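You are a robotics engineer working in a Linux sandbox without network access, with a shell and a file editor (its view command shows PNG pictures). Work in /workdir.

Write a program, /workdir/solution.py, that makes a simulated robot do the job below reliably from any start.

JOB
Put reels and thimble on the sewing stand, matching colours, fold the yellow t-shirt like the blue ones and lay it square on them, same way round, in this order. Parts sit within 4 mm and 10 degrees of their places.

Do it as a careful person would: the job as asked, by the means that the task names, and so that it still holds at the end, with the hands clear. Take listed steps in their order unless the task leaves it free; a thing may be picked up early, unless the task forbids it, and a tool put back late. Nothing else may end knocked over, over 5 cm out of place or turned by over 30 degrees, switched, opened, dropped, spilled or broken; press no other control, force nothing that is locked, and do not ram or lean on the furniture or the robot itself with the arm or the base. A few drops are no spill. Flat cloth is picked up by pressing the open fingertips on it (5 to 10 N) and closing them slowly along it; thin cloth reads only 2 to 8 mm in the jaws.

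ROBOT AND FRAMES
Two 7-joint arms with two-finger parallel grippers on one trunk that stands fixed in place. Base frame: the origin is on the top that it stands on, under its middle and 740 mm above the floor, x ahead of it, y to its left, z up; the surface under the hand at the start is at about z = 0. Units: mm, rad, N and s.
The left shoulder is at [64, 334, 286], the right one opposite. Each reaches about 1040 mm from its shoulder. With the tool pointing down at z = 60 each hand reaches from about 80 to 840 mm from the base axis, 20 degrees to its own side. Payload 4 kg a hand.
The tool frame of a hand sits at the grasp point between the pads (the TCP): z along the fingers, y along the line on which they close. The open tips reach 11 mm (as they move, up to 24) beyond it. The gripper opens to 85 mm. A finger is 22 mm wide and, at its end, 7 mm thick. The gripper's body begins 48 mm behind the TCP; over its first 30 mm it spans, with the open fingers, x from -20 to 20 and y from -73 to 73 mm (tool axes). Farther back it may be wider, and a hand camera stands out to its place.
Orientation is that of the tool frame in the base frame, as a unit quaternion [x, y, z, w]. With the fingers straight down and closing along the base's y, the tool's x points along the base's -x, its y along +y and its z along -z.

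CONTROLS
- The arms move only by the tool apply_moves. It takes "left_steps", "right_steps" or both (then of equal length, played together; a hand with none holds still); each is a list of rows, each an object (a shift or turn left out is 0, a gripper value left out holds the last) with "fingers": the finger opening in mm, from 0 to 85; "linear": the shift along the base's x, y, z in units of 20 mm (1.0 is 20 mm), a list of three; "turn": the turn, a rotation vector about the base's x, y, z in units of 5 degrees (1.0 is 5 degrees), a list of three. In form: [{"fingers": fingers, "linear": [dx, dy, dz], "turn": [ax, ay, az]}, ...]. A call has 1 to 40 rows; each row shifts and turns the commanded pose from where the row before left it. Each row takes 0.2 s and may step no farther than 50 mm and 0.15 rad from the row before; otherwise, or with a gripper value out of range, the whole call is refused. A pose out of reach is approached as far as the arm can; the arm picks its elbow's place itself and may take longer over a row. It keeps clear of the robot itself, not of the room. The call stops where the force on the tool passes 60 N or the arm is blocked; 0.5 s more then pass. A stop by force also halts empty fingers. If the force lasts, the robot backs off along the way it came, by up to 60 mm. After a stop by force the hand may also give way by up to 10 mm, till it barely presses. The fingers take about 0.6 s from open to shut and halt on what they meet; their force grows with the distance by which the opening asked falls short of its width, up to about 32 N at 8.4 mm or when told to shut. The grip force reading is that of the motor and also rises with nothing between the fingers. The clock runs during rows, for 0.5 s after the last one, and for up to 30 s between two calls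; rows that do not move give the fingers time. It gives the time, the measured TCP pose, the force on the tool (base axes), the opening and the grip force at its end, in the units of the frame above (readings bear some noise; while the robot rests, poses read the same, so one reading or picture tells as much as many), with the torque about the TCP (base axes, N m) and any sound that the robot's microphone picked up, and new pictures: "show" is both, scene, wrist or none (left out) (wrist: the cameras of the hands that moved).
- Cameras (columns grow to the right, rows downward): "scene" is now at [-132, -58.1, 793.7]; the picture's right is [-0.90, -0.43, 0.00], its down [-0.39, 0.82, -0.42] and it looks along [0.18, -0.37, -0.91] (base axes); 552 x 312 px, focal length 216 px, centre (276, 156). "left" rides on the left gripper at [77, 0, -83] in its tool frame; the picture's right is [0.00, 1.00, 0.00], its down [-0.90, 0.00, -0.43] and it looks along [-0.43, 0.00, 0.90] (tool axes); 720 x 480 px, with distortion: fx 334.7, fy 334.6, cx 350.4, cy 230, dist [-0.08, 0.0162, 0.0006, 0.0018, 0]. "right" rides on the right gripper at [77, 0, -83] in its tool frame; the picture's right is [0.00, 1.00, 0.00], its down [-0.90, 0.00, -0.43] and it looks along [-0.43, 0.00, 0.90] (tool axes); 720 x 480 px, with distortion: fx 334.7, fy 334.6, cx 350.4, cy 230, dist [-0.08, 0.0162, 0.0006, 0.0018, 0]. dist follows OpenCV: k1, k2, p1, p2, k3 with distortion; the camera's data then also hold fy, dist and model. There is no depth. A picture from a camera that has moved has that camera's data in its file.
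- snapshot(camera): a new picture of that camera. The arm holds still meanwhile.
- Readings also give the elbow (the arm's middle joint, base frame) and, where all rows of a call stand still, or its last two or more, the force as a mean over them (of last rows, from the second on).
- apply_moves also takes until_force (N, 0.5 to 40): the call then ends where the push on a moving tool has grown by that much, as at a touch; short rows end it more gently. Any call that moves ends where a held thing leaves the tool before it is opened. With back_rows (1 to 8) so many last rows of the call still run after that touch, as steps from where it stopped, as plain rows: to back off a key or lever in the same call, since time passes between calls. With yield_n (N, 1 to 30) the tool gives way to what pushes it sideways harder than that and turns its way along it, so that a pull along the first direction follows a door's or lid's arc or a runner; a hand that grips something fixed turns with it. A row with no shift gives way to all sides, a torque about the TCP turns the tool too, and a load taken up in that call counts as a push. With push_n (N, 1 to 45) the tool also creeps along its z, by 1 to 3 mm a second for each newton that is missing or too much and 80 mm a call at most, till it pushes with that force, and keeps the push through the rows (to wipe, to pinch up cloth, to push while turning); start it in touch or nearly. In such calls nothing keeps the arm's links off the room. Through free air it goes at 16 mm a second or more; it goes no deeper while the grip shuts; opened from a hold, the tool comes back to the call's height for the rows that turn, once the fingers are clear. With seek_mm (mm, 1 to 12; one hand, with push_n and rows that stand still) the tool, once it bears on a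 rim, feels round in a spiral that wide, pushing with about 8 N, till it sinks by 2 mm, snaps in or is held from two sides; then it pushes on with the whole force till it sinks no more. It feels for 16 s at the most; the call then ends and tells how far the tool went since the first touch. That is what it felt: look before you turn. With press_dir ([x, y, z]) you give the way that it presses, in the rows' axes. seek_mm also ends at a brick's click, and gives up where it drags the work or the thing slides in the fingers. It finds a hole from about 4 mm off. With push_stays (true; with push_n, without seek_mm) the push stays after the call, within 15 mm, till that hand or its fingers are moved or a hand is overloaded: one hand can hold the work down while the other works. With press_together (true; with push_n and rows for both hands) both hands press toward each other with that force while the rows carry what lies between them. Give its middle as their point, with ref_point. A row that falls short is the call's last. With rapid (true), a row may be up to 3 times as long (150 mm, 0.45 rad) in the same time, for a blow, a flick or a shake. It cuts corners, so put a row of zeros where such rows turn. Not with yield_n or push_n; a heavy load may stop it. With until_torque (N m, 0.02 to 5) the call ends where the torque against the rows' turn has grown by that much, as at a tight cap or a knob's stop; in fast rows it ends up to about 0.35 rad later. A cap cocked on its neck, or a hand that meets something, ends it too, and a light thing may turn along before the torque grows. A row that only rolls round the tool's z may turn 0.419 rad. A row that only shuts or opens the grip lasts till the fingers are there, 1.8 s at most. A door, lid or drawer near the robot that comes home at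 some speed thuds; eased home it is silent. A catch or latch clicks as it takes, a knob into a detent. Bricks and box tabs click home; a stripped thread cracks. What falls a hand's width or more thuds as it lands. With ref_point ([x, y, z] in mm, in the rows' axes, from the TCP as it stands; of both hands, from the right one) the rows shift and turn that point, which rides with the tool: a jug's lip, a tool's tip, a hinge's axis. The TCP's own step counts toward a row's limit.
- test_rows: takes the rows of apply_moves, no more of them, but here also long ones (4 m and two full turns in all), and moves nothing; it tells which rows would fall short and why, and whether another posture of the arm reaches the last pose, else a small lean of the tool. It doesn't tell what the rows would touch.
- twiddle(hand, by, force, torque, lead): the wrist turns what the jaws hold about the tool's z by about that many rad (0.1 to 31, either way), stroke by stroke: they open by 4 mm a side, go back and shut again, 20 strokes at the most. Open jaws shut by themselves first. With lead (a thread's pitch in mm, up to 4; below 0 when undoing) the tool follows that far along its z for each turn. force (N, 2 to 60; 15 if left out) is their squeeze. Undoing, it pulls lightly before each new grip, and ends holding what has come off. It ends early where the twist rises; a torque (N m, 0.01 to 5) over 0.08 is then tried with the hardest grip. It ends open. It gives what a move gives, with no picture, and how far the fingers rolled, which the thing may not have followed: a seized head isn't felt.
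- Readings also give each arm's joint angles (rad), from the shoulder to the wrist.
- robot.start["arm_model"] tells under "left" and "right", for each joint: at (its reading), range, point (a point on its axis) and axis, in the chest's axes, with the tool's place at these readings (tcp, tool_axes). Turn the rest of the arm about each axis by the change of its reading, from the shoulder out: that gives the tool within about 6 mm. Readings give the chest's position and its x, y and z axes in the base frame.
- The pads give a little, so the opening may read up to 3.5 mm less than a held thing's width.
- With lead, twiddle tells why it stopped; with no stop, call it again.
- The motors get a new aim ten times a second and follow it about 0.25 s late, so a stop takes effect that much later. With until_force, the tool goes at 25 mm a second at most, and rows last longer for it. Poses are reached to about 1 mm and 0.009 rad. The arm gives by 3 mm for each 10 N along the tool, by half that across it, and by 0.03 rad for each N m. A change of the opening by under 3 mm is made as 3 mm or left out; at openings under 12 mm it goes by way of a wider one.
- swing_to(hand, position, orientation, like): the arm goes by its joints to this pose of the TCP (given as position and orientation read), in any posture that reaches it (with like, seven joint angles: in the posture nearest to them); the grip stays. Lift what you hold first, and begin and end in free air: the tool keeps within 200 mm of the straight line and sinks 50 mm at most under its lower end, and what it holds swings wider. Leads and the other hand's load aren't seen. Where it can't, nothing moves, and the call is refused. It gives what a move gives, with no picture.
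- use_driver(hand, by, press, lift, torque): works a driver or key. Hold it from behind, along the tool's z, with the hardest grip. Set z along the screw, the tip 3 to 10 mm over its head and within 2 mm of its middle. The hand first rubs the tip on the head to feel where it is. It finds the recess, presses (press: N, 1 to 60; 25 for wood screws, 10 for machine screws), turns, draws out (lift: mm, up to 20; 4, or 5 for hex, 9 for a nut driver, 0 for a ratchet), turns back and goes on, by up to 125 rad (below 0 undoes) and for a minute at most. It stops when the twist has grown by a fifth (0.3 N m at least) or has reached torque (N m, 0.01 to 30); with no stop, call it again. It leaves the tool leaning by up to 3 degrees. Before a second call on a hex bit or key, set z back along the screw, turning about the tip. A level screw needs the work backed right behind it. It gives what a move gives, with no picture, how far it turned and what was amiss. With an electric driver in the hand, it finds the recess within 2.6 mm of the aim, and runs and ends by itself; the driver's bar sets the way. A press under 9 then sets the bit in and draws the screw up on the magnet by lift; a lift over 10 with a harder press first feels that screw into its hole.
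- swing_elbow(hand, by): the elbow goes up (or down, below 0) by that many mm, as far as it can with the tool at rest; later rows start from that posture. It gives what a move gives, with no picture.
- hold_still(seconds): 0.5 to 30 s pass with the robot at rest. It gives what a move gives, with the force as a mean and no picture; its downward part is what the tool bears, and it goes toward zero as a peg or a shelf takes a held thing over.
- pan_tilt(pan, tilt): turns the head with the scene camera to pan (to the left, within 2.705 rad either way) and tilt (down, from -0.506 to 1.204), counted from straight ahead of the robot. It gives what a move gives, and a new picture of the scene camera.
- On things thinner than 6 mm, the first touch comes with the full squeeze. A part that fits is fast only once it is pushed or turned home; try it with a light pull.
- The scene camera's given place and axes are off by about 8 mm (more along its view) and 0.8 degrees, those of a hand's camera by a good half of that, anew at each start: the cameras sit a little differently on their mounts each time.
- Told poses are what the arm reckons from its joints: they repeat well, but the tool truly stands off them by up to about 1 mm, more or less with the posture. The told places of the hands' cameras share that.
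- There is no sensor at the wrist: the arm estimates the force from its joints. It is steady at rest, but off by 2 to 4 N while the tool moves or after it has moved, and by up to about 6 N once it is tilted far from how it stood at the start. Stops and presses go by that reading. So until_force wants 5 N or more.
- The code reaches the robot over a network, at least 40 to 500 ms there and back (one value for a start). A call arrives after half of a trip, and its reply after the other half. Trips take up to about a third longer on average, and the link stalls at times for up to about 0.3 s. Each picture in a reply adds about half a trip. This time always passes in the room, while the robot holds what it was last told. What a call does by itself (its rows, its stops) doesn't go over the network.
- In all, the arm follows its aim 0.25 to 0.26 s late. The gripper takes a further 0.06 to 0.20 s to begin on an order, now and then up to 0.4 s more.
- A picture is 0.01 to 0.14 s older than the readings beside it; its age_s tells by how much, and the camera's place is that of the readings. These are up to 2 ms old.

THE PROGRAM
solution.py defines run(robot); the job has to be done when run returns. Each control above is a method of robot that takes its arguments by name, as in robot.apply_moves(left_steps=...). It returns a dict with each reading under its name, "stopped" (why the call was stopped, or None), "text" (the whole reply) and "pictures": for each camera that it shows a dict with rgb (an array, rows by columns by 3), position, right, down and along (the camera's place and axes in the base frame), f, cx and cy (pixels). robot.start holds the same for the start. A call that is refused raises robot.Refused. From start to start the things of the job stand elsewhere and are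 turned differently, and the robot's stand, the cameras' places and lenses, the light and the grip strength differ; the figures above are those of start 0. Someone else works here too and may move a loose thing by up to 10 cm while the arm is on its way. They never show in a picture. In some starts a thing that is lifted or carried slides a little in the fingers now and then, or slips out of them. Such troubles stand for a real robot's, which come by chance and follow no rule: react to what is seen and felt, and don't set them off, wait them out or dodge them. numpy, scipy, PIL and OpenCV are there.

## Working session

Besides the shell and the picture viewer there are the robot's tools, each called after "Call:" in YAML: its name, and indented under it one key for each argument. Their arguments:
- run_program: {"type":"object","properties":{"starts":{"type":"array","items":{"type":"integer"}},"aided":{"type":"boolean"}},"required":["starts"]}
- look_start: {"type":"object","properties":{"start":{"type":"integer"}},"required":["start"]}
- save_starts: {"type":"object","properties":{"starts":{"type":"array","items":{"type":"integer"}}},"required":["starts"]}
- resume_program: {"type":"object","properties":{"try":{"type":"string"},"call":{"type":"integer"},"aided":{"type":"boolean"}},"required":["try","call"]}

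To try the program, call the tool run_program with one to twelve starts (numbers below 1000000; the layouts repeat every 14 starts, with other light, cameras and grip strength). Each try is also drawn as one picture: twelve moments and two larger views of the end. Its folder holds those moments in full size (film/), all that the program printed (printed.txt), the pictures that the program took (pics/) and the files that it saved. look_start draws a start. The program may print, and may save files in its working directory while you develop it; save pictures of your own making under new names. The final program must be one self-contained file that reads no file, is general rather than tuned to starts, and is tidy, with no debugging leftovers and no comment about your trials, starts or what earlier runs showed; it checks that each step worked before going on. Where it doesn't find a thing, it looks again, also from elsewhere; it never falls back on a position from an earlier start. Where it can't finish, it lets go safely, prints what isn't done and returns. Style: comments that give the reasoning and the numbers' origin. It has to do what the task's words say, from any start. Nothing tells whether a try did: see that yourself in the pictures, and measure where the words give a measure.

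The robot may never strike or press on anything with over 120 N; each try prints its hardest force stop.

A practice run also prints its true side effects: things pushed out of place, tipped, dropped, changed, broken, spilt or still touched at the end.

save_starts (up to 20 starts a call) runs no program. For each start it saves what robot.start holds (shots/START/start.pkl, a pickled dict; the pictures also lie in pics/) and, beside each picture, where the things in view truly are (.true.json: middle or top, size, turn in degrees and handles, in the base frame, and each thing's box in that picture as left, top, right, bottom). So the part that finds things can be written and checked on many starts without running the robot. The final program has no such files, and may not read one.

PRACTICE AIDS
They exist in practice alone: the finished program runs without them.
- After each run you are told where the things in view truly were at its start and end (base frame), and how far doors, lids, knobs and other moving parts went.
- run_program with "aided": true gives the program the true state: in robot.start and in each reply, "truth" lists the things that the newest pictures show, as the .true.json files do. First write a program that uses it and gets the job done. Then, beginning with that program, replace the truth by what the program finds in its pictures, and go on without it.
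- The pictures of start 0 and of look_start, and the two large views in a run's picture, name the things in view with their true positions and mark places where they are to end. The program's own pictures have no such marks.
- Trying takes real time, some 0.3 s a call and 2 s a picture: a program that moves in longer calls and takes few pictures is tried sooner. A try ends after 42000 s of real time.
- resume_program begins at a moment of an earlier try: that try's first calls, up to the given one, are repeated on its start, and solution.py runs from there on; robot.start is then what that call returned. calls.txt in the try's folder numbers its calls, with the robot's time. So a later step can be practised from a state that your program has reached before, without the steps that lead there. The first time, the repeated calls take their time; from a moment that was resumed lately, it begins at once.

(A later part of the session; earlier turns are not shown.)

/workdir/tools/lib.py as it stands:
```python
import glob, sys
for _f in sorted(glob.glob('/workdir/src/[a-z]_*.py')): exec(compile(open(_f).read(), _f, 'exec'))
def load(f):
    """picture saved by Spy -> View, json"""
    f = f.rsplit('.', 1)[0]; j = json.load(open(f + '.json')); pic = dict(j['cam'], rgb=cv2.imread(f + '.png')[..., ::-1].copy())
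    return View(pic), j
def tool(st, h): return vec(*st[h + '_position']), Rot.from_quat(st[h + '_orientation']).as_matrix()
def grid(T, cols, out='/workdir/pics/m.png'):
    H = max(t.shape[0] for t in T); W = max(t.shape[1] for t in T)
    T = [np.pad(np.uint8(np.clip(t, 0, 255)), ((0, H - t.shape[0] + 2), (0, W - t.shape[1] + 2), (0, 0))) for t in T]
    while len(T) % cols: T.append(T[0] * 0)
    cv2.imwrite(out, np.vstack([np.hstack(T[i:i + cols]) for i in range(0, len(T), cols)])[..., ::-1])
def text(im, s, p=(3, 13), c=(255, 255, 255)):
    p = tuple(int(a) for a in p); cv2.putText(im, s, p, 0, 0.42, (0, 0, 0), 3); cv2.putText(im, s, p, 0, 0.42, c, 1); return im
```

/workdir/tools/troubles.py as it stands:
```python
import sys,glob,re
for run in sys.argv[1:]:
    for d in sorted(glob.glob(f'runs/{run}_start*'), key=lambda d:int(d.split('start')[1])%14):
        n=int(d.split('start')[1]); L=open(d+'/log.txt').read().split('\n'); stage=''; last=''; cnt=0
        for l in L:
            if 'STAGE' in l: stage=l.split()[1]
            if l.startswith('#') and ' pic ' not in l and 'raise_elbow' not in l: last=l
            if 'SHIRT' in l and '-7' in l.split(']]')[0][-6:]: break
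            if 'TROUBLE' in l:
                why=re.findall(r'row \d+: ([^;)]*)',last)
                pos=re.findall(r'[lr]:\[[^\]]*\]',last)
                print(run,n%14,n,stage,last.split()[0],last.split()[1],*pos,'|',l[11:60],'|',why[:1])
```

Call:
run_program:
  starts: [1036,1037,1038,1040,1041,1043,1044,1046,1047,1048,1049,1057]

```text
start 1036: the program ran to its end; ended at 1147 s after 383 calls; force stops 0; side effects: none; picture: runs/030_start1036/film.png
truly, at the start (base frame, mm): sewing stand middle [76.0, -673.0, 31.0], turned 161.0 degrees; green thread reel middle [327.0, -704.0, 19.0], turned -4.0 degrees; blue thread reel middle [381.0, -575.0, 19.0], turned -59.0 degrees; red thread reel middle [173.0, -440.0, 19.0], turned -121.0 degrees; white thread reel middle [402.0, -435.0, 19.0], turned -100.0 degrees; brass thimble middle [328.0, -450.0, 12.0], turned 49.0 degrees; yellow t-shirt middle [205.0, -246.0, 33.0], its own corners (two of the hem, then the upper outer ends) [[183.0, -308.0, 2.0], [208.0, -286.0, 1.0], [206.0, -171.0, 1.0], [209.0, -329.0, 1.0]], the middle of its top edge [159.0, -279.0, 30.0], 21% lying open; leaflet middle [-140.0, -614.0, 133.0], turned 87.0 degrees; folded blue t-shirt middle [307.0, 64.0, 31.0], turned 69.0 degrees; folded blue t-shirt middle [312.0, 68.0, 10.0], turned 66.0 degrees
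truly, at the end (base frame, mm): sewing stand middle [76.0, -673.0, 31.0], turned 161.0 degrees; green thread reel middle [38.0, -692.0, 35.0], turned 158.0 degrees; blue thread reel middle [95.0, -712.0, 35.0], turned -104.0 degrees; red thread reel middle [116.0, -655.0, 35.0], turned -121.0 degrees; white thread reel middle [58.0, -634.0, 35.0], turned -167.0 degrees; brass thimble middle [77.0, -674.0, 56.0], turned -19.0 degrees; yellow t-shirt middle [318.0, 69.0, 54.0], its own corners (two of the hem, then the upper outer ends) [[224.0, 104.0, 44.0], [234.0, 121.0, 43.0], [305.0, 46.0, 42.0], [306.0, 117.0, 52.0]], the middle of its top edge [209.0, 99.0, 54.0], 27% lying open; leaflet middle [-140.0, -614.0, 133.0], turned 87.0 degrees; folded blue t-shirt middle [307.0, 64.0, 31.0], turned 69.0 degrees; folded blue t-shirt middle [312.0, 68.0, 10.0], turned 66.0 degrees
1146 10014 [] pu6 gr6 sp16 fl29 sp30 fl40 ha49 fi56 untidy gr62 !stopped in row 12 (left hand): the held  gr70 sp75 fl81 sp82 fl92 ha97 sp104 sp114 sp126 sp137 ha145 fi152 NEAT pa162 NEAT pu167 []

start 1037: the program ran to its end; ended at 536 s after 188 calls; force stops 0; side effects: none; picture: runs/030_start1037/film.png
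truly, at the start (base frame, mm): sewing stand middle [282.0, -581.0, 31.0], turned -64.0 degrees; green thread reel middle [447.0, -422.0, 19.0], turned 62.0 degrees; blue thread reel middle [315.0, -786.0, 19.0], turned 93.0 degrees; red thread reel middle [443.0, -778.0, 19.0], turned 87.0 degrees; white thread reel middle [356.0, -716.0, 19.0], turned -21.0 degrees; brass thimble middle [478.0, -621.0, 12.0], turned 67.0 degrees; yellow t-shirt middle [345.0, -308.0, 33.0], its own corners (two of the hem, then the upper outer ends) [[338.0, -374.0, 2.0], [358.0, -347.0, 1.0], [329.0, -235.0, 1.0], [368.0, -388.0, 1.0]], the middle of its top edge [308.0, -351.0, 30.0], 21% lying open; leaflet middle [-80.0, -657.0, 133.0], turned 88.0 degrees; folded blue t-shirt middle [317.0, 47.0, 31.0], turned 82.0 degrees; folded blue t-shirt middle [319.0, 61.0, 10.0], turned 80.0 degrees
truly, at the end (base frame, mm): sewing stand middle [281.0, -581.0, 31.0], turned -64.0 degrees; green thread reel middle [321.0, -594.0, 35.0], turned 39.0 degrees; blue thread reel middle [294.0, -540.0, 35.0], turned 90.0 degrees; red thread reel middle [240.0, -567.0, 35.0], turned 97.0 degrees; white thread reel middle [267.0, -622.0, 35.0], turned -21.0 degrees; brass thimble middle [281.0, -581.0, 56.0], turned 67.0 degrees; yellow t-shirt middle [327.0, 46.0, 54.0], its own corners (two of the hem, then the upper outer ends) [[238.0, 75.0, 43.0], [229.0, 104.0, 43.0], [302.0, 11.0, 43.0], [308.0, 89.0, 55.0]], the middle of its top edge [219.0, 59.0, 50.0], 26% lying open; folded blue t-shirt middle [317.0, 47.0, 31.0], turned 82.0 degrees; leaflet middle [-80.0, -657.0, 133.0], turned 88.0 degrees; folded blue t-shirt middle [319.0, 61.0, 10.0], turned 80.0 degrees
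536 3756 [] pu4 gr4 sp13 sp27 fl36 ha46 fi51 NEAT pa58 NEAT pu63 []

start 1038: the program ran to its end; ended at 1281 s after 392 calls; force stops 0; side effects: none; picture: runs/030_start1038/film.png
truly, at the start (base frame, mm): sewing stand middle [153.0, -624.0, 31.0], turned 89.0 degrees; green thread reel middle [256.0, -412.0, 19.0], turned -67.0 degrees; blue thread reel middle [310.0, -438.0, 19.0], turned -79.0 degrees; red thread reel middle [265.0, -666.0, 19.0], turned 176.0 degrees; white thread reel middle [407.0, -468.0, 19.0], turned -24.0 degrees; brass thimble middle [314.0, -604.0, 12.0], turned 59.0 degrees; yellow t-shirt middle [270.0, -225.0, 33.0], its own corners (two of the hem, then the upper outer ends) [[281.0, -291.0, 2.0], [293.0, -260.0, 1.0], [236.0, -159.0, 1.0], [314.0, -296.0, 1.0]], the middle of its top edge [246.0, -276.0, 30.0], 21% lying open; leaflet middle [-61.0, -624.0, 133.0], turned 98.0 degrees; folded blue t-shirt middle [282.0, 69.0, 31.0], turned 105.0 degrees; folded blue t-shirt middle [279.0, 71.0, 10.0], turned 102.0 degrees
truly, at the end (base frame, mm): sewing stand middle [153.0, -624.0, 31.0], turned 89.0 degrees; blue thread reel middle [122.0, -654.0, 35.0], turned -148.0 degrees; yellow t-shirt middle [354.0, -229.0, 8.0], its own corners (two of the hem, then the upper outer ends) [[390.0, -410.0, 2.0], [187.0, -195.0, 6.0], [266.0, -72.0, 1.0], [447.0, -397.0, 1.0]], the middle of its top edge [253.0, -294.0, 3.0], 50% lying open; folded blue t-shirt middle [282.0, 69.0, 31.0], turned 105.0 degrees; folded blue t-shirt middle [279.0, 71.0, 10.0], turned 102.0 degrees
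1281 11003 [] pu3 gr3 sp13 fl23 sp33 fl43 ha51 fl55 sp57 sp65 fl73 sp73 fl79 gr85 sp92 sp103 fl112 ha121 fi125 untidy gr133 sp137 sp145 sp155 sp167 fl173 ha179 fi183 TimeUp

start 1040: the program ran to its end; ended at 1269 s after 380 calls; force stops 0; side effects: mended tee is still touched; picture: runs/030_start1040/film.png
truly, at the start (base frame, mm): sewing stand middle [263.0, -586.0, 31.0], turned 39.0 degrees; green thread reel middle [429.0, -780.0, 19.0], turned -75.0 degrees; blue thread reel middle [463.0, -573.0, 19.0], turned -153.0 degrees; red thread reel middle [416.0, -445.0, 19.0], turned -2.0 degrees; white thread reel middle [403.0, -691.0, 19.0], turned 153.0 degrees; brass thimble middle [469.0, -623.0, 12.0], turned -167.0 degrees; yellow t-shirt middle [242.0, -334.0, 33.0], its own corners (two of the hem, then the upper outer ends) [[264.0, -397.0, 2.0], [270.0, -364.0, 1.0], [197.0, -274.0, 1.0], [297.0, -396.0, 1.0]], the middle of its top edge [227.0, -388.0, 30.0], 21% lying open; leaflet middle [-39.0, -626.0, 133.0], turned 82.0 degrees; folded blue t-shirt middle [256.0, -22.0, 31.0], turned 75.0 degrees; folded blue t-shirt middle [260.0, -13.0, 10.0], turned 73.0 degrees
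truly, at the end (base frame, mm): sewing stand middle [264.0, -585.0, 31.0], turned 39.0 degrees; green thread reel middle [268.0, -542.0, 35.0], turned -66.0 degrees; blue thread reel middle [221.0, -581.0, 35.0], turned -157.0 degrees; red thread reel middle [260.0, -628.0, 35.0], turned -46.0 degrees; white thread reel middle [308.0, -589.0, 35.0], turned 159.0 degrees; brass thimble middle [265.0, -585.0, 56.0], turned -166.0 degrees; yellow t-shirt middle [385.0, -224.0, 29.0], its own corners (two of the hem, then the upper outer ends) [[341.0, -210.0, 27.0], [398.0, -27.0, 152.0], [320.0, -280.0, 20.0], [324.0, -419.0, 10.0]], the middle of its top edge [478.0, -328.0, 10.0], 43% lying open; folded blue t-shirt middle [242.0, -30.0, 31.0], turned 91.0 degrees; folded blue t-shirt middle [258.0, 11.0, 10.0], turned 86.0 degrees; leaflet middle [-39.0, -626.0, 133.0], turned 82.0 degrees
1269 11073 [] pu4 gr5 sp17 ha29 fl38 sp42 fl53 sp55 ha62 sp68 sp75 fl80 ha90 fi99 untidy gr109 sp120 sp132 fl139 ha145 fi151 untidy gr159 sp169 !stopped in row 7 (left hand): the arm wa gr175 sp181 TimeUp

start 1041: the program ran to its end; ended at 633 s after 226 calls; force stops 0; side effects: none; picture: runs/030_start1041/film.png
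truly, at the start (base frame, mm): sewing stand middle [53.0, -158.0, 31.0], turned -50.0 degrees; green thread reel middle [209.0, -147.0, 19.0], turned -60.0 degrees; blue thread reel middle [330.0, -48.0, 19.0], turned 27.0 degrees; red thread reel middle [212.0, -241.0, 19.0], turned -175.0 degrees; white thread reel middle [293.0, -303.0, 19.0], turned 9.0 degrees; yellow t-shirt middle [219.0, 161.0, 33.0], its own corners (two of the hem, then the upper outer ends) [[214.0, 95.0, 2.0], [233.0, 122.0, 1.0], [202.0, 234.0, 1.0], [245.0, 82.0, 1.0]], the middle of its top edge [183.0, 117.0, 30.0], 21% lying open
truly, at the end (base frame, mm): sewing stand middle [53.0, -158.0, 31.0], turned -50.0 degrees; green thread reel middle [96.0, -161.0, 35.0], turned -58.0 degrees; blue thread reel middle [57.0, -114.0, 35.0], turned -23.0 degrees; red thread reel middle [9.0, -154.0, 35.0], turned -179.0 degrees; white thread reel middle [50.0, -200.0, 35.0], turned -129.0 degrees; brass thimble middle [53.0, -157.0, 56.0], turned 57.0 degrees; yellow t-shirt middle [223.0, 582.0, 53.0], its own corners (two of the hem, then the upper outer ends) [[145.0, 585.0, 43.0], [131.0, 617.0, 43.0], [204.0, 563.0, 43.0], [185.0, 620.0, 58.0]], the middle of its top edge [101.0, 560.0, 46.0], 29% lying open; leaflet middle [-222.0, -188.0, 133.0], turned 84.0 degrees; folded blue t-shirt middle [202.0, 576.0, 10.0], turned 94.0 degrees
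633 4082 [] pu4 gr4 sp14 sp24 fl34 sp35 fl45 ha52 fi56 NEAT pa64 NEAT pu67 []

start 1043: the program ran to its end; ended at 527 s after 179 calls; force stops 0; side effects: none; picture: runs/030_start1043/film.png
truly, at the start (base frame, mm): sewing stand middle [204.0, 707.0, 31.0], turned 178.0 degrees; green thread reel middle [201.0, 473.0, 19.0], turned -126.0 degrees; blue thread reel middle [68.0, 632.0, 19.0], turned -85.0 degrees; red thread reel middle [151.0, 578.0, 19.0], turned -63.0 degrees; white thread reel middle [90.0, 708.0, 19.0], turned -43.0 degrees; brass thimble middle [-30.0, 475.0, 12.0], turned 154.0 degrees; yellow t-shirt middle [145.0, 168.0, 33.0], its own corners (two of the hem, then the upper outer ends) [[158.0, 233.0, 2.0], [136.0, 208.0, 1.0], [154.0, 93.0, 1.0], [129.0, 249.0, 1.0]], the middle of its top edge [185.0, 207.0, 30.0], 21% lying open; folded blue t-shirt middle [242.0, -75.0, 31.0], turned -76.0 degrees; folded blue t-shirt middle [244.0, -77.0, 10.0], turned -79.0 degrees
truly, at the end (base frame, mm): sewing stand middle [205.0, 707.0, 31.0], turned 178.0 degrees; green thread reel middle [174.0, 678.0, 35.0], turned -100.0 degrees; blue thread reel middle [234.0, 676.0, 35.0], turned -85.0 degrees; red thread reel middle [237.0, 737.0, 35.0], turned -86.0 degrees; white thread reel middle [176.0, 739.0, 35.0], turned -46.0 degrees; brass thimble middle [206.0, 708.0, 56.0], turned 62.0 degrees; yellow t-shirt middle [224.0, -80.0, 52.0], its own corners (two of the hem, then the upper outer ends) [[308.0, -41.0, 43.0], [334.0, -63.0, 43.0], [233.0, -36.0, 52.0], [221.0, -125.0, 43.0]], the middle of its top edge [325.0, -45.0, 61.0], 27% lying open; leaflet middle [467.0, 591.0, 133.0], turned -96.0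 degrees; folded blue t-shirt middle [234.0, -84.0, 31.0], turned -74.0 degrees; folded blue t-shirt middle [237.0, -80.0, 10.0], turned -73.0 degrees
527 3422 [] pu4 gr5 sp15 fl28 ha34 fi41 NEAT pa52 NEAT pu56 []

start 1044: the program ran to its end; ended at 742 s after 279 calls; force stops 0; side effects: none; picture: runs/030_start1044/film.png
truly, at the start (base frame, mm): sewing stand middle [44.0, -689.0, 31.0], turned 105.0 degrees; green thread reel middle [279.0, -743.0, 19.0], turned -140.0 degrees; blue thread reel middle [247.0, -568.0, 19.0], turned 169.0 degrees; red thread reel middle [344.0, -604.0, 19.0], turned 172.0 degrees; white thread reel middle [298.0, -666.0, 19.0], turned -40.0 degrees; brass thimble middle [391.0, -542.0, 12.0], turned -123.0 degrees; yellow t-shirt middle [231.0, -303.0, 33.0], its own corners (two of the hem, then the upper outer ends) [[247.0, -367.0, 2.0], [256.0, -335.0, 1.0], [191.0, -239.0, 1.0], [280.0, -370.0, 1.0]], the middle of its top edge [211.0, -355.0, 30.0], 21% lying open; leaflet middle [-184.0, -598.0, 133.0], turned 88.0 degrees; folded blue t-shirt middle [221.0, 66.0, 31.0], turned 76.0 degrees
truly, at the end (base frame, mm): sewing stand middle [44.0, -689.0, 31.0], turned 105.0 degrees; green thread reel middle [6.0, -667.0, 35.0], turned -156.0 degrees; blue thread reel middle [22.0, -725.0, 35.0], turned 123.0 degrees; red thread reel middle [81.0, -711.0, 35.0], turned 126.0 degrees; white thread reel middle [65.0, -652.0, 35.0], turned -81.0 degrees; brass thimble middle [44.0, -688.0, 56.0], turned -148.0 degrees; yellow t-shirt middle [241.0, 62.0, 53.0], its own corners (two of the hem, then the upper outer ends) [[178.0, 111.0, 43.0], [163.0, 131.0, 43.0], [208.0, 48.0, 51.0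], [254.0, 112.0, 43.0]], the middle of its top edge [126.0, 78.0, 43.0], 28% lying open; leaflet middle [-184.0, -598.0, 133.0], turned 88.0 degrees; folded blue t-shirt middle [221.0, 66.0, 31.0], turned 76.0 degrees
742 4280 [] pu7 gr7 sp17 sp27 fl35 sp36 fl45 ha52 fi56 NEAT pa65 !stopped in row 3 (right hand): the held  pa67 !stopped in row 3 (right hand): the held  pa68 NEAT pu71 []

start 1046: the program ran to its end; ended at 1351 s after 420 calls; force stops 0; side effects: tee pile was pushed out of place; mended tee is still touched; picture: runs/030_start1046/film.png
truly, at the start (base frame, mm): sewing stand middle [0.0, -161.0, 31.0], turned -16.0 degrees; green thread reel middle [281.0, -194.0, 19.0], turned -172.0 degrees; blue thread reel middle [221.0, -69.0, 19.0], turned -158.0 degrees; red thread reel middle [326.0, -99.0, 19.0], turned 149.0 degrees; white thread reel middle [200.0, -220.0, 19.0], turned 93.0 degrees; brass thimble middle [241.0, -116.0, 12.0], turned -89.0 degrees; yellow t-shirt middle [201.0, 144.0, 33.0], its own corners (two of the hem, then the upper outer ends) [[221.0, 81.0, 2.0], [228.0, 114.0, 1.0], [157.0, 205.0, 1.0], [254.0, 81.0, 1.0]], the middle of its top edge [184.0, 90.0, 30.0], 21% lying open
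truly, at the end (base frame, mm): sewing stand middle [2.0, -166.0, 31.0], turned -20.0 degrees; green thread reel middle [41.0, -148.0, 35.0], turned 156.0 degrees; blue thread reel middle [-16.0, -128.0, 35.0], turned 179.0 degrees; red thread reel middle [-37.0, -185.0, 35.0], turned 112.0 degrees; white thread reel middle [21.0, -206.0, 35.0], turned -45.0 degrees; brass thimble middle [2.0, -167.0, 56.0], turned -112.0 degrees; yellow t-shirt middle [229.0, 112.0, 98.0], its own corners (two of the hem, then the upper outer ends) [[238.0, 148.0, 1.0], [248.0, 191.0, 12.0], [255.0, 185.0, 12.0], [198.0, 66.0, 28.0]], the middle of its top edge [178.0, 92.0, 115.0], 13% lying open
1351 11015 [] pu5 gr6 sp15 sp26 gr36 sp45 fl53 sp60 sp69 fl75 ha80 sp86 fl94 ha101 fi108 !the left elbow went up on the far side o gr121 sp134 sp141 fl149 ha165 fi170 untidy gr180 TimeUp

start 1047: the program ran to its end; ended at 946 s after 309 calls; force stops 0; side effects: none; picture: runs/030_start1047/film.png
truly, at the start (base frame, mm): sewing stand middle [48.0, -580.0, 31.0], turned 123.0 degrees; green thread reel middle [203.0, -631.0, 19.0], turned 12.0 degrees; blue thread reel middle [342.0, -648.0, 19.0], turned -122.0 degrees; red thread reel middle [292.0, -544.0, 19.0], turned 81.0 degrees; white thread reel middle [325.0, -398.0, 19.0], turned 80.0 degrees; brass thimble middle [268.0, -712.0, 12.0], turned -122.0 degrees; yellow t-shirt middle [142.0, -153.0, 33.0], its own corners (two of the hem, then the upper outer ends) [[130.0, -218.0, 2.0], [151.0, -193.0, 1.0], [133.0, -79.0, 1.0], [158.0, -234.0, 1.0]], the middle of its top edge [102.0, -192.0, 31.0], 20% lying open
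truly, at the end (base frame, mm): sewing stand middle [48.0, -580.0, 31.0], turned 123.0 degrees; green thread reel middle [7.0, -572.0, 35.0], turned -33.0 degrees; blue thread reel middle [41.0, -622.0, 35.0], turned -157.0 degrees; red thread reel middle [90.0, -589.0, 35.0], turned 36.0 degrees; white thread reel middle [57.0, -538.0, 35.0], turned 14.0 degrees; brass thimble middle [49.0, -581.0, 56.0], turned -148.0 degrees; yellow t-shirt middle [218.0, 95.0, 53.0], its own corners (two of the hem, then the upper outer ends) [[128.0, 106.0, 43.0], [123.0, 121.0, 43.0], [201.0, 71.0, 51.0], [194.0, 169.0, 43.0]], the middle of its top edge [104.0, 74.0, 44.0], 27% lying open; leaflet middle [-221.0, -606.0, 133.0], turned 89.0 degrees; folded blue t-shirt middle [200.0, 92.0, 31.0], turned 95.0 degrees
946 7856 [] pu4 gr4 sp14 !the right elbow went up on the far side  gr26 sp34 sp48 fl57 sp60 ha67 fl72 sp73 sp79 sp90 fl99 ha110 fi117 NEAT pa126 NEAT pu131 []

start 1048: the program ran to its end; ended at 462 s after 168 calls; force stops 0; side effects: none; picture: runs/030_start1048/film.png
truly, at the start (base frame, mm): sewing stand middle [170.0, -626.0, 31.0], turned 168.0 degrees; green thread reel middle [381.0, -561.0, 19.0], turned 84.0 degrees; blue thread reel middle [402.0, -806.0, 19.0], turned 110.0 degrees; red thread reel middle [430.0, -678.0, 19.0], turned 91.0 degrees; white thread reel middle [322.0, -534.0, 19.0], turned -66.0 degrees; brass thimble middle [426.0, -447.0, 12.0], turned -107.0 degrees; yellow t-shirt middle [256.0, -331.0, 33.0], its own corners (two of the hem, then the upper outer ends) [[281.0, -392.0, 2.0], [285.0, -359.0, 1.0], [208.0, -274.0, 1.0], [314.0, -390.0, 1.0]], the middle of its top edge [244.0,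 -386.0, 31.0], 21% lying open; leaflet middle [-32.0, -609.0, 133.0], turned 87.0 degrees; folded blue t-shirt middle [222.0, 43.0, 31.0], turned 123.0 degrees; folded blue t-shirt middle [219.0, 54.0, 10.0], turned 121.0 degrees
truly, at the end (base frame, mm): sewing stand middle [170.0, -626.0, 31.0], turned 168.0 degrees; green thread reel middle [134.0, -649.0, 35.0], turned 16.0 degrees; blue thread reel middle [194.0, -661.0, 35.0], turned 89.0 degrees; red thread reel middle [207.0, -603.0, 35.0], turned 91.0 degrees; white thread reel middle [147.0, -590.0, 35.0], turned -90.0 degrees; brass thimble middle [171.0, -625.0, 56.0], turned -150.0 degrees; yellow t-shirt middle [222.0, 55.0, 53.0], its own corners (two of the hem, then the upper outer ends) [[138.0, 0.0, 43.0], [124.0, 23.0, 43.0], [245.0, 52.0, 42.0], [187.0, 74.0, 52.0]], the middle of its top edge [136.0, -17.0, 54.0], 28% lying open; leaflet middle [-32.0, -609.0, 133.0], turned 87.0 degrees; folded blue t-shirt middle [222.0, 43.0, 31.0], turned 123.0 degrees; folded blue t-shirt middle [219.0, 54.0, 10.0], turned 121.0 degrees
462 3506 [] pu3 gr3 sp13 fl26 sp27 ha37 fi43 !stopped in row 8 (left hand): the arm wa fi44 NEAT pa55 NEAT pu58 []

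start 1049: the program ran to its end; ended at 617 s after 200 calls; force stops 0; side effects: none; picture: runs/030_start1049/film.png
truly, at the start (base frame, mm): sewing stand middle [124.0, -625.0, 31.0], turned 120.0 degrees; green thread reel middle [440.0, -459.0, 19.0], turned -105.0 degrees; blue thread reel middle [497.0, -673.0, 19.0], turned -74.0 degrees; red thread reel middle [270.0, -578.0, 19.0], turned -141.0 degrees; white thread reel middle [355.0, -400.0, 19.0], turned 82.0 degrees; brass thimble middle [453.0, -632.0, 12.0], turned -95.0 degrees; yellow t-shirt middle [230.0, -243.0, 33.0], its own corners (two of the hem, then the upper outer ends) [[204.0, -304.0, 2.0], [231.0, -284.0, 1.0], [237.0, -169.0, 1.0], [229.0, -326.0, 1.0]], the middle of its top edge [182.0, -273.0, 31.0], 21% lying open; folded blue t-shirt middle [316.0, -3.0, 31.0], turned 76.0 degrees; folded blue t-shirt middle [320.0, 6.0, 10.0], turned 73.0 degrees
truly, at the end (base frame, mm): sewing stand middle [125.0, -625.0, 31.0], turned 120.0 degrees; green thread reel middle [83.0, -614.0, 35.0], turned -123.0 degrees; blue thread reel middle [114.0, -667.0, 35.0], turned -112.0 degrees; red thread reel middle [167.0, -635.0, 35.0], turned -164.0 degrees; white thread reel middle [136.0, -583.0, 35.0], turned 45.0 degrees; brass thimble middle [125.0, -626.0, 56.0], turned -118.0 degrees; yellow t-shirt middle [327.0, -3.0, 52.0], its own corners (two of the hem, then the upper outer ends) [[222.0, 4.0, 43.0], [228.0, 34.0, 43.0], [279.0, -49.0, 52.0], [339.0, 44.0, 43.0]], the middle of its top edge [221.0, 23.0, 50.0], 27% lying open; leaflet middle [-95.0, -652.0, 133.0], turned 89.0 degrees
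617 4445 [] pu5 gr5 sp14 sp27 sp39 fl49 sp52 ha60 fi65 NEAT pa71 NEAT pu74 []

start 1057: the program ran to its end; ended at 549 s after 184 calls; force stops 0; side effects: none; picture: runs/030_start1057/film.png
truly, at the start (base frame, mm): sewing stand middle [204.0, 707.0, 31.0], turned 178.0 degrees; green thread reel middle [201.0, 473.0, 19.0], turned -126.0 degrees; blue thread reel middle [68.0, 632.0, 19.0], turned -85.0 degrees; red thread reel middle [151.0, 578.0, 19.0], turned -63.0 degrees; white thread reel middle [90.0, 708.0, 19.0], turned -43.0 degrees; brass thimble middle [-30.0, 475.0, 12.0], turned 154.0 degrees; yellow t-shirt middle [145.0, 168.0, 33.0], its own corners (two of the hem, then the upper outer ends) [[158.0, 233.0, 2.0], [136.0, 208.0, 1.0], [154.0, 93.0, 1.0], [129.0, 249.0, 1.0]], the middle of its top edge [185.0, 207.0, 30.0], 21% lying open; folded blue t-shirt middle [242.0, -75.0, 31.0], turned -76.0 degrees; folded blue t-shirt middle [244.0, -77.0, 10.0], turned -79.0 degrees
truly, at the end (base frame, mm): sewing stand middle [204.0, 707.0, 31.0], turned 178.0 degrees; green thread reel middle [172.0, 677.0, 35.0], turned -103.0 degrees; blue thread reel middle [233.0, 676.0, 35.0], turned -85.0 degrees; red thread reel middle [235.0, 737.0, 35.0], turned -134.0 degrees; white thread reel middle [173.0, 738.0, 35.0], turned -44.0 degrees; brass thimble middle [204.0, 708.0, 56.0], turned 63.0 degrees; yellow t-shirt middle [225.0, -91.0, 52.0], its own corners (two of the hem, then the upper outer ends) [[294.0, -64.0, 43.0], [329.0, -69.0, 43.0], [230.0, -76.0, 47.0], [235.0, -109.0, 46.0]], the middle of its top edge [342.0, -66.0, 51.0], 28% lying open; leaflet middle [467.0, 591.0, 133.0], turned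 -96.0 degrees; folded blue t-shirt middle [245.0, -85.0, 31.0], turned -75.0 degrees; folded blue t-shirt middle [248.0, -81.0, 10.0], turned -75.0 degrees
549 3432 [] pu5 gr6 sp15 fl27 ha34 fi41 NEAT pa52 NEAT pu56 []
```

```bash
cd /workdir; python3 tools/troubles.py 030 2>&1 | cut -c1-330 | head -60; grep -h -E "EDGES|NEAT" runs/030_start*/log.txt | cut -c1-200 | head -0; for d in runs/030_start*; do echo $d; grep -E "EDGES|NEAT" $d/log.txt | cut -c1-200; grep -iE "hardest|leant" $d/printed.txt | cut -c1-200; done
```

```text
030 0 1036  #33 let_go r:[203,-700,140] | stopped in row 4 (right hand): the held thing lef | []
030 0 1036 grab #204 pinch l:[311,-436,33] | stopped in row 12 (left hand): the held thing lef | []
030 1 1037  #16 let_go r:[442,-781,139] | the red part is not where it was | []
030 4 1040  #38 let_go r:[463,-573,140] | the blue part is not where it was | []
030 4 1040 spread #356 trail l:[402,-505,433] r:[450,-760,350] | stopped in row 7 (left hand): the arm was blocked | []
030 7 1057  #14 let_go l:[150,580,140] | the red part is not where it was | []
030 8 1044  #68 let_go r:[148,-645,140] | stopped in row 8 (right hand): the held thing lef | []
030 8 1044  #102 let_go r:[231,-704,140] | stopped in row 3 (right hand): the held thing lef | []
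030 10 1046  #44 let_go l:[221,-69,140] | the blue part is not where it was | []
030 10 1046  #44 let_go l:[221,-69,140] | there is no free way for the right hand | []
030 10 1046 finish #300 lay l:[148,384,403] r:[297,342,413] | the left elbow went up on the far side of its sho | []
030 11 1047 spread #90 trail l:[250,-83,257] r:[236,-323,343] | the right elbow went up on the far side of its sh | []
030 12 1048 finish #127 take l:[257,-292,260] r:[576,-217,263] | stopped in row 8 (left hand): the arm was blocked | ['the arm would meet the other arm']
030 13 1049  #26 let_go r:[440,-459,141] | the green part is not where it was | []
runs/030_start1036
   EDGES [3.1 8.3 6.2 7.2] [ 1.7  6.5 15.8 13.6] [27.7 37.2 33.4]
   NEAT {'edges': 0.41, 'size': 0.38, 'sticking out': 1.31, 'corners': -0.3, 'collar': 0.48, 'pile moved': 0.33}
   EDGES [6.5 2.8 6.8 7.5] [ 2.5  7.3 10.6 11.4] [33.8 33.3 26.7]
   NEAT {'edges': 0.38, 'size': 0.3, 'sticking out': 0.89, 'corners': -0.12, 'collar': 0.53, 'pile moved': 0.18}
   EDGES [ 5.6 -1.5  9.9  6.3] [3.2 6.  9.7 9.7] [30.9 29.5 25.1]
   NEAT {'edges': 0.49, 'size': 0.18, 'sticking out': 0.81, 'corners': 0.08, 'collar': 0.58, 'pile moved': 0.03}
runs/030_start1037
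   EDGES [ 2.2 -3.1  2.3  2.5] [2.5 4.6 1.9 8.2] [23.1 38.  32.8]
   NEAT {'edges': 0.15, 'size': 0.31, 'sticking out': 0.38, 'corners': 0.11, 'collar': 0.47, 'pile moved': 0.0}
   EDGES [-1.7 -2.2  3.5 -0.3] [2.9 4.4 2.9 8. ] [34.4 41.2 42.8]
   NEAT {'edges': 0.18, 'size': 0.19, 'sticking out': 0.36, 'corners': 0.07, 'collar': 0.42, 'pile moved': 0.0}
runs/030_start1038
   EDGES [-1.4 -3.3  9.5 -1.7] [ 3.3  4.5 17.1 12.3] [17.9 24.7 23.2]
   NEAT {'edges': 0.47, 'size': 0.37, 'sticking out': 1.43, 'corners': -0.09, 'collar': 0.73, 'pile moved': 0.0}
runs/030_start1040
   EDGES [-0.5 -0.3 -1.4  7.1] [1.7 3.6 4.  4.7] [45.1 41.5 41.4]
   NEAT {'edges': 0.35, 'size': 0.37, 'sticking out': 0.44, 'corners': -0.16, 'collar': 0.4, 'pile moved': 1.66}
   EDGES [ 1.7 -3.3  3.9  0.7] [ 1.9  5.1  4.1 20.8] [37.1 41.9 41.6]
   NEAT {'edges': 0.2, 'size': 0.17, 'sticking out': 0.9, 'corners': -0.3, 'collar': 0.43, 'pile moved': 1.44}
runs/030_start1041
   EDGES [-1.4 -6.5  8.1  4.1] [ 4.3  5.2  3.4 10.3] [42.5 40.5 34.8]
   NEAT {'edges': 0.4, 'size': 0.35, 'sticking out': 0.44, 'corners': 0.02, 'collar': 0.42, 'pile moved': 0.0}
   EDGES [-5.  -7.7  9.6  6.2] [2.1 3.1 3.  9. ] [47.1 44.1 37.2]
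   NEAT {'edges': 0.48, 'size': 0.6, 'sticking out': 0.26, 'corners': 0.15, 'collar': 0.38, 'pile moved': 0.0}
runs/030_start1043
   EDGES [-3.1 -1.9 -0.7  0.3] [ 4.  11.8  2.1  8.6] [47.2 44.2 42.2]
   NEAT {'edges': 0.15, 'size': 0.17, 'sticking out': 0.98, 'corners': -0.11, 'collar': 0.38, 'pile moved': 0.0}
   EDGES [-5.2 -2.7  1.9 -0.7] [ 4.5  9.5  2.1 10. ] [51.6 51.  38.6]
   NEAT {'edges': 0.26, 'size': 0.19, 'sticking out': 0.79, 'corners': -0.08, 'collar': 0.35, 'pile moved': 0.0}
runs/030_start1044
   EDGES [ -0.8 -14.2  -1.3  -9. ] [ 5.3  4.3  3.4 19.4] [29.7 31.3 44.1]
   NEAT {'edges': 0.71, 'size': 0.35, 'sticking out': 0.78, 'corners': -0.03, 'collar': 0.41, 'pile moved': 0.0}
   EDGES [ -6.2 -13.6   5.   -7.7] [ 3.4  4.9  3.7 14.4] [32.4 45.5 47.7]
   NEAT {'edges': 0.68, 'size': 0.39, 'sticking out': 0.41, 'corners': 0.23, 'collar': 0.38, 'pile moved': 0.0}
runs/030_start1046
   EDGES [ 3.1  5.5 11.1 10.1] [ 3.4  6.  17.4 12.8] [13.  42.9 41.3]
   NEAT {'edges': 0.56, 'size': 0.19, 'sticking out': 1.45, 'corners': -0.39, 'collar': 0.42, 'pile moved': 0.0}
runs/030_start1047
   EDGES [ 2.7 -5.8 -1.  -0.2] [ 2.5  6.6  4.2 14.4] [29.9 33.  30.3]
   NEAT {'edges': 0.29, 'size': 0.54, 'sticking out': 0.55, 'corners': -0.24, 'collar': 0.55, 'pile moved': 0.0}
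   EDGES [ 1.5 -6.2  2.6 -2.2] [ 2.9  5.5  4.4 14.4] [24.6 25.9 31.8]
   NEAT {'edges': 0.31, 'size': 0.24, 'sticking out': 0.46, 'corners': -0.26, 'collar': 0.57, 'pile moved': 0.0}
runs/030_start1048
   EDGES [2.8 4.1 9.3 7.2] [ 1.6  4.9 11.9 11. ] [43.2 43.4 41.5]
   NEAT {'edges': 0.47, 'size': 0.12, 'sticking out': 0.99, 'corners': -0.15, 'collar': 0.41, 'pile moved': 0.01}
   EDGES [ 2.2  3.2 12.4  6.3] [ 1.8  5.1 11.6 10.4] [41.9 41.6 42.3]
   NEAT {'edges': 0.62, 'size': 0.32, 'sticking out': 0.97, 'corners': -0.07, 'collar': 0.43, 'pile moved': 0.01}
runs/030_start1049
   EDGES [ 1.9 -1.   0.5  6. ] [ 1.6  4.   1.9 12.6] [39.9 41.8 40.7]
   NEAT {'edges': 0.3, 'size': 0.4, 'sticking out': 0.34, 'corners': -0.18, 'collar': 0.43, 'pile moved': 0.0}
   EDGES [ 0.5 -0.6  2.7  5.3] [ 2.3  4.3  2.8 13.2] [39.7 39.5 37.1]
   NEAT {'edges': 0.27, 'size': 0.17, 'sticking out': 0.36, 'corners': -0.2, 'collar': 0.45, 'pile moved': 0.0}
runs/030_start1057
   EDGES [-2.8 -8.3  3.2 -2.7] [ 3.3 10.9  3.6 13. ] [40.4 37.6 36.3]
   NEAT {'edges': 0.42, 'size': 0.06, 'sticking out': 0.91, 'corners': -0.14, 'collar': 0.45, 'pile moved': 0.0}
   EDGES [-4.3 -9.7  5.9 -2.4] [ 4.3  7.6  2.8 12.2] [42.3 41.4 37.3]
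   NEAT {'edges': 0.48, 'size': 0.33, 'sticking out': 0.63, 'corners': -0.05, 'collar': 0.43, 'pile moved': 0.0}
```

```bash
cd /workdir; HALF=150,150 CELL=1.15 COLS=6 python3 tools/ortho.py 030 end; cat tools/ortho.py | cut -c1-250
```

```text
"""ortho.py run tags [starts] : rows = tries, columns = stages, top-down views"""
exec(open('/workdir/tools/lib.py').read())
class Rb:
    def __init__(s, st): s.start = dict(st, arm_model=ARM_MODEL); s.start['chest position'] = [0, 0, 285.7]
def replay(d):
    """all pictures of a try as corrected views"""
    out = []; eyes = None
    for f in sorted(glob.glob(d + '/v*.png')):
        j = json.load(open(f[:-4] + '.json')); _, cam, tag = os.path.basename(f)[:-4].split('_', 2)
        if eyes is None:
            eyes = Eyes.__new__(Eyes); eyes.body = Body(Rb(j['st'])); eyes.lights = {h: [] for h in HANDS}; eyes.leaflet = np.zeros((0, 3)); eyes.fix = {h: np.zeros(6) for h in HANDS}
        out.append((f, cam, tag, j, eyes))
    return out
def getview(rec):
    f, cam, tag, j, eyes = rec; eyes.body.state.update(j['st'])
    if 'fix' in j and cam in HANDS and not os.environ.get('REFIX'): eyes.fix[cam] = vec(*j['fix'][cam]); eyes.lights[cam] = [0] * 9
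    return eyes.view(cam, dict(j['cam'], rgb=cv2.imread(f)[..., ::-1].copy()))
def groups(d, tags=None):
    G = []
    for r in replay(d):
        if r[1] == 'scene' or (tags and r[2] not in tags): continue
        if G and G[-1][-1][2] == r[2] and r[3]['call'] - G[-1][-1][3]['call'] <= 3: G[-1].append(r)
        else: G.append([r])
    return G
def picture(views, mid, half, cell, z=4):
    W = []
    for v in views:
        w = copy(v); w.colour = v.rgb * (130 / np.median(v.rgb[np.abs(v.colour).max(2) < .1], 0)).astype(np.float32); W.append(w)
    p = Plan(W, mid, half, cell, z); return p, np.uint8(np.clip(p.colour, 0, 255)).copy()
def zoom(v, c, parts=(), half=60, k=2, label=''):
    uv = np.int32(np.clip(v.project(c), half, vec(720, 480) - half)); im = np.uint8(np.clip((v.rgb / np.percentile(v.rgb, 90)) ** .8 * 170, 0, 255))[uv[1] - half:uv[1] + half, uv[0] - half:uv[0] + half]
    im = cv2.resize(im, None, fx=k, fy=k, interpolation=cv2.INTER_CUBIC)
    for p in parts:
        for q in ((v.project(part_edges(v, p.name, p.centre[None], p.axis[None])).reshape(-1, 2) - uv + half + .5) * k).astype(int):
            if (q >= 0).all() and (q < len(im)).all(): im[q[1], q[0]] = (0, 255, 255)
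    return text(im, label)
if __name__ == '__main__':
    run, tags = sys.argv[1], sys.argv[2].split(','); cell = float(os.environ.get('CELL', 2.2)); rows = []
    ds = [f'/workdir/runs/{run}_start{s}' for s in sys.argv[3:]] or sorted(glob.glob(f'/workdir/runs/{run}_start*'), key=lambda d: int(d.split('start')[1]))
    for d in ds:
        row = []
        for g in groups(d, tags):
            t = g[-1][3]['truth'].get('yellow t-shirt'); V = [getview(r) for r in g]
            p = Plan(V, np.mean([v.ground(vec(350, 200)) for v in V], 0), 450, 6); m = p.patch(p.kinds == YELLOW); mid = (p.points[m].min(0) + p.points[m].max(0)) / 2 if m.any() else p.points.mean((0, 1))
            p, im = picture(V, mid, vec(*eval(os.environ.get('HALF', '250,270'))), cell, 50 if g[0][2] == 'end' else 4)
            im = im[::-1].copy()
            if t and not os.environ.get('PLAIN'):
                for k, c in zip('0123N', t['own_corners'] + [t['neck']]):
                    u = p.cells(vec(*c)); text(im, k, (u[0] - 4, len(im) - u[1] + 4), (255, 120, 255))
            row.append(text(im, f"{d.split('start')[1]} {g[0][2]} #{g[0][3]['call']}"))
        rows.append(row)
    if os.environ.get('COLS'): grid(sum(rows, []), int(os.environ['COLS']))
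    else:
        n = max(map(len, rows)); grid(sum([r + [r[0] * 0] * (n - len(r)) for r in rows if r], []), n)
```

View /workdir/pics/m.png

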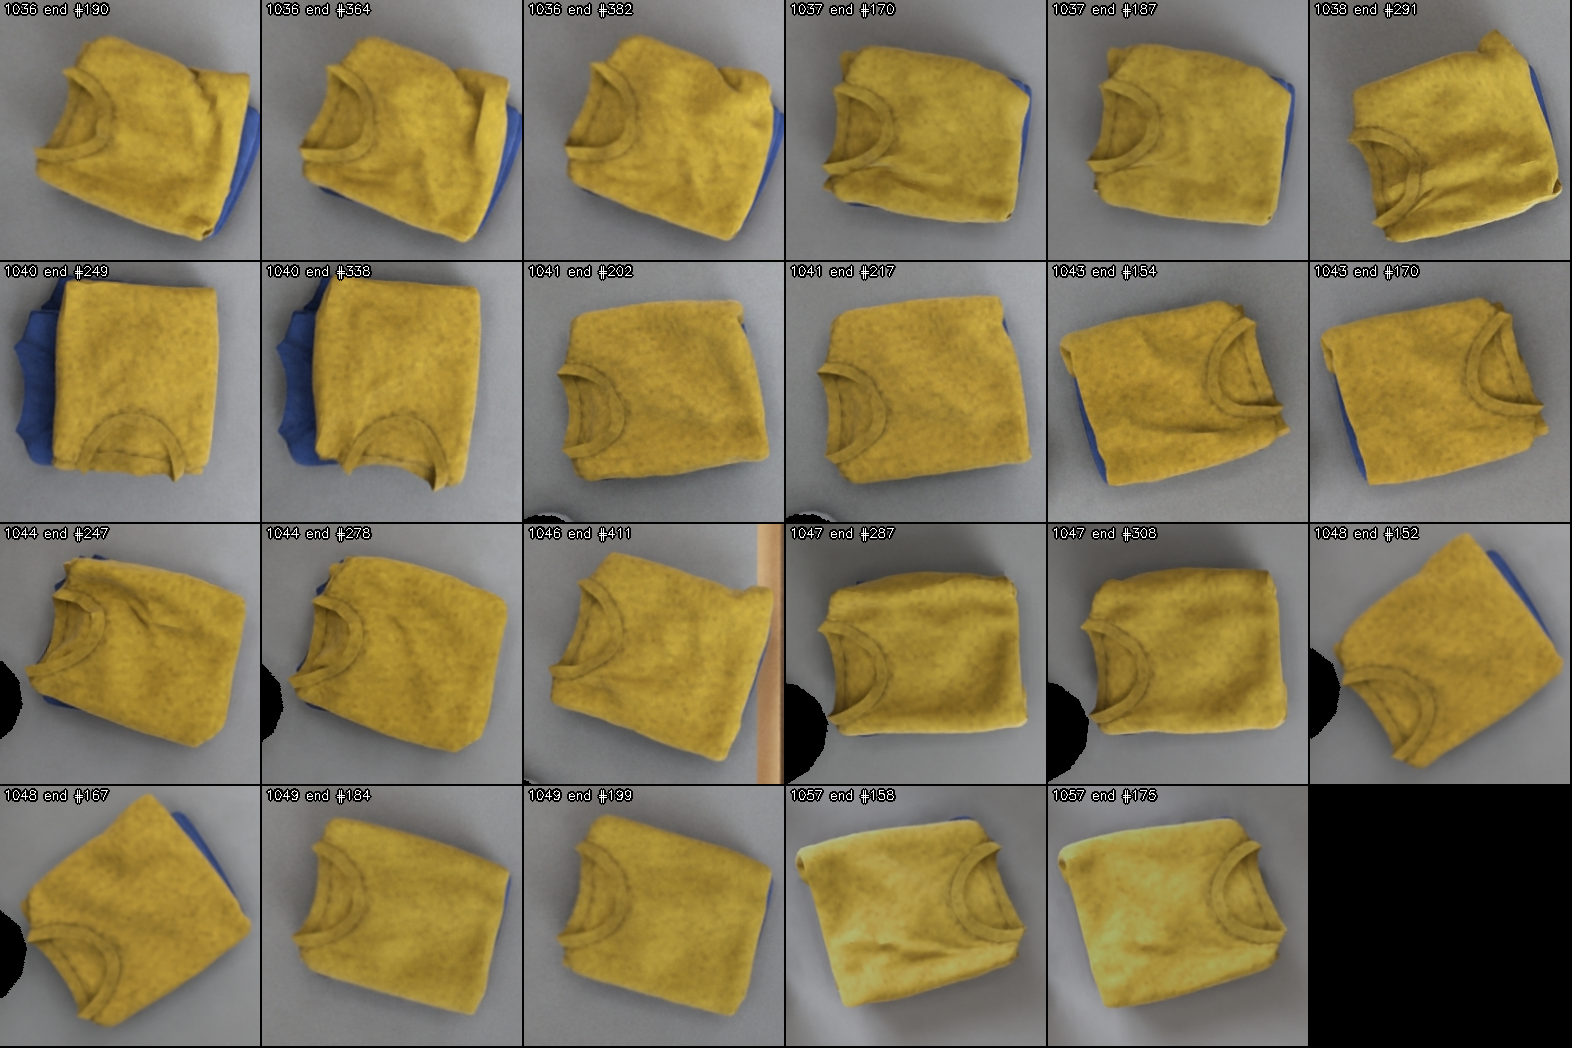

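```bash
cd /workdir; for d in runs/030_start*; do echo $d $(grep -E "PILE" $d/log.txt | cut -c8-60 | tr '\n' ';'); done; grep -nE "STAGE|PILE|SITE|CHOSEN|TROUBLE" runs/030_start1040/log.txt | cut -c1-220 | sed -E 's/SITE \[[^]]*\]/SITE/' | head -70; ls runs/030_start1040 | grep png | tr '\n' ' '
```

```text
runs/030_start1036 [219.7 97.5 68.1] 0.59; [218.6 97.8 68.3] 0.58; [218.5 98.5 67.7] 0.59;
runs/030_start1037 [222.7 60.9 81.3] 0.62; [223.1 61.9 81. ] 0.6;
runs/030_start1038 [191.3 43.6 103.9] 0.62; [191.3 43.5 103.9] 0.61; [191.5 43.8 103.7] 0.62;
runs/030_start1040 [166. 3.6 75.9] 0.59; [ 269.3 -112.4 175.4] 0.44; [ 269.1 -111.8 175.2] 0.43;
runs/030_start1041 [106.6 572.9 96. ] 0.54; [113.4 515.1 98.6] 0.57; [113.5 519.4 96.5] 0.58; [114. 572. 94.2] 0.69;
runs/030_start1043 [330.4 -50. 284.1] 0.62; [ 370.1 -202.8 284.8] 0.63; [ 371. -201.6 285. ] 0.63; [329.1 -45.4 287.3] 0.77;
runs/030_start1044 [130.2 88.3 75.6] 0.59; [129.2 87.5 76.9] 0.59;
runs/030_start1046 [-20. 600. 68.2] 0.57; [151.6 526.9 71.8] 0.57; [159.3 557.9 70. ] 0.63; [163.3 555.1 70.9] 0.63; [163.8 556.5 69.2] 0.62;
runs/030_start1047 [107. 87.3 93. ] 0.62; [107.7 88.2 92.5] 0.61;
runs/030_start1048 [141.6 -7.7 122.2] 0.6; [142.8 -8.6 122.9] 0.6; [142.2 -7.6 122.5] 0.59;
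runs/030_start1049 [223. 22.8 74.9] 0.55; [224.6 23.7 75.1] 0.6;
runs/030_start1057 [334.2 -51.1 284.8] 0.63; [ 374.7 -210.3 284. ] 0.62; [ 374.5 -210.6 283.7] 0.62; [330.9 -63.8 284.9] 0.75;
55:   TROUBLE the blue part is not where it was
117:   PILE [166.    3.6  75.9] 0.59
119:   STAGE push 269
124:   STAGE grab 276
138:   STAGE spread 1004
149:   SITE 5.7 [ 263.5 -374.5   68.     0.5  244.6    0.     0. ]
160:   STAGE halve 1715
165:   CHOSEN 4.9 [-1.6 -1.6] [ 488.5 -314.5    0.2]
178:   STAGE flatten 2309
183:   STAGE spread 2497
198:   SITE 5.9 [ 263.5 -374.5   68.     0.5  231.3    0.     0. ]
211:   STAGE flatten 3160
217:   STAGE spread 3278
228:   SITE 5.7 [ 263.5 -374.5   68.     0.5  235.5    0.     0. ]
246:   STAGE halve 3716
251:   CHOSEN 4.9 [-1.6 -1.6] [ 488.5 -314.5    0.2]
271:   STAGE spread 4099
282:   SITE 5.7 [ 263.5 -374.5   68.     0.5  250.3    0.     0. ]
296:   STAGE spread 4477
308:   SITE 5.7 [ 263.5 -374.5   68.     0.5  261.2    0.     0. ]
322:   STAGE flatten 4818
324:   CHOSEN 3.1 -2.12
338:   SITE 6.6 [ 128.5 -329.5   68.     0.   208.5    0.     0. ]
352:   STAGE halve 5380
357:   CHOSEN 5.8 [-1.6  1.6] [ 488.5 -329.5    0. ]
372:   PILE [ 269.3 -112.4  175.4] 0.44
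373:   STAGE finish 5930
374:   CHOSEN 8.1 [ 1.6 -1.6] [ 399.3 -246.1    1.6] [210.   -0.8   3.1]
400:   STAGE grab 6549
416:   STAGE spread 7181
430:   SITE 5.8 [ 263.5 -359.5   68.     0.5  166.3    0.     0. ]
448:   STAGE spread 7920
461:   SITE 5.6 [ 263.5 -374.5   68.     0.5  256.7    0.     0. ]
474:   STAGE flatten 8360
476:   CHOSEN 0.1 -0.09
483:   SITE 5.9 [ 293.5 -404.5   25.     0.7  187.5    0.     0. ]
500:   STAGE halve 8729
506:   CHOSEN 8.1 [-1.6 -1.6] [ 488.5 -314.5    0.2]
521:   PILE [ 269.1 -111.8  175.2] 0.43
522:   STAGE finish 9034
523:   CHOSEN 4.9 [ 1.6 -1.6] [ 375.8 -234.5   -1.3] [210.5   2.5  -0.1]
546:   STAGE grab 9568
563:   STAGE spread 10162
567:   TROUBLE stopped in row 7 (left hand): the arm was blocked; the commanded pose is now the measured one
581:   STAGE grab 10496
594:   STAGE spread 10862
film.png v001_scene_explore.png v002_scene_explore.png v003_scene_explore.png v004_right_survey.png v005_left_survey.png v006_right_survey.png v007_left_survey.png v008_right_overlook.png v009_left_overlook.png v010_right_look_from.png v011_right_look_from.png v012_right_look_from.png v013_right_insert.png v014_right_look_from.png v015_right_insert.png v016_right_look_from.png v017_right_look_from.png v018_right_look_from.png v019_right_look_from.png v020_right_look_from.png v021_right_look_from.png v022_right_look_from.png v023_right_insert.png v024_right_look_from.png v025_right_insert.png v026_right_look_from.png v027_right_insert.png v028_right_look_from.png v029_right_look_from.png v030_right_push.png v031_left_push.png v032_right_trail.png v033_left_trail.png v034_right_trail.png v035_left_trail.png v036_right_spread.png v037_left_spread.png v038_right_halve.png v039_left_halve.png v040_right_trail.png v041_left_trail.png v042_right_spread.png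 v043_left_spread.png v044_right_spread.png v045_left_spread.png v046_right_trail.png v047_left_trail.png v048_right_spread.png v049_left_spread.png v050_right_spread.png v051_left_spread.png v052_right_spread.png v053_right_halve.png v054_left_halve.png v055_right_trail.png v056_left_trail.png v057_right_spread.png v058_left_spread.png v059_right_trail.png v060_left_trail.png v061_right_spread.png v062_left_spread.png v063_right_spread.png v064_left_spread.png v065_right_flatten.png v066_left_flatten.png v067_right_halve.png v068_left_halve.png v069_right_look_from.png v070_right_end.png v071_right_finish.png v072_left_finish.png v073_right_trail.png v074_left_trail.png v075_right_trail.png v076_left_trail.png v077_right_spread.png v078_left_spread.png v079_right_spread.png v080_left_spread.png v081_right_trail.png v082_left_trail.png v083_right_spread.png v084_left_spread.png v085_right_spread.png v086_left_spread.png v087_right_flatten.png v088_left_flatten.png v089_right_flatten.png v090_left_flatten.png v091_right_flatten.png v092_right_halve.png v093_left_halve.png v094_right_look_from.png v095_right_end.png v096_right_finish.png v097_left_finish.png v098_right_trail.png v099_left_trail.png v100_right_after.png v101_left_after.png v102_right_after.png v103_left_after.png v104_right_trail.png v105_left_trail.png v106_right_trail.png v107_left_trail.png 
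```

```bash
cd /workdir; HALF=330,400 CELL=2.6 COLS=6 python3 tools/ortho.py 030 heap,push,grab,spread,flatten,halve,finish,after 1040
```

```text
(no output)
```

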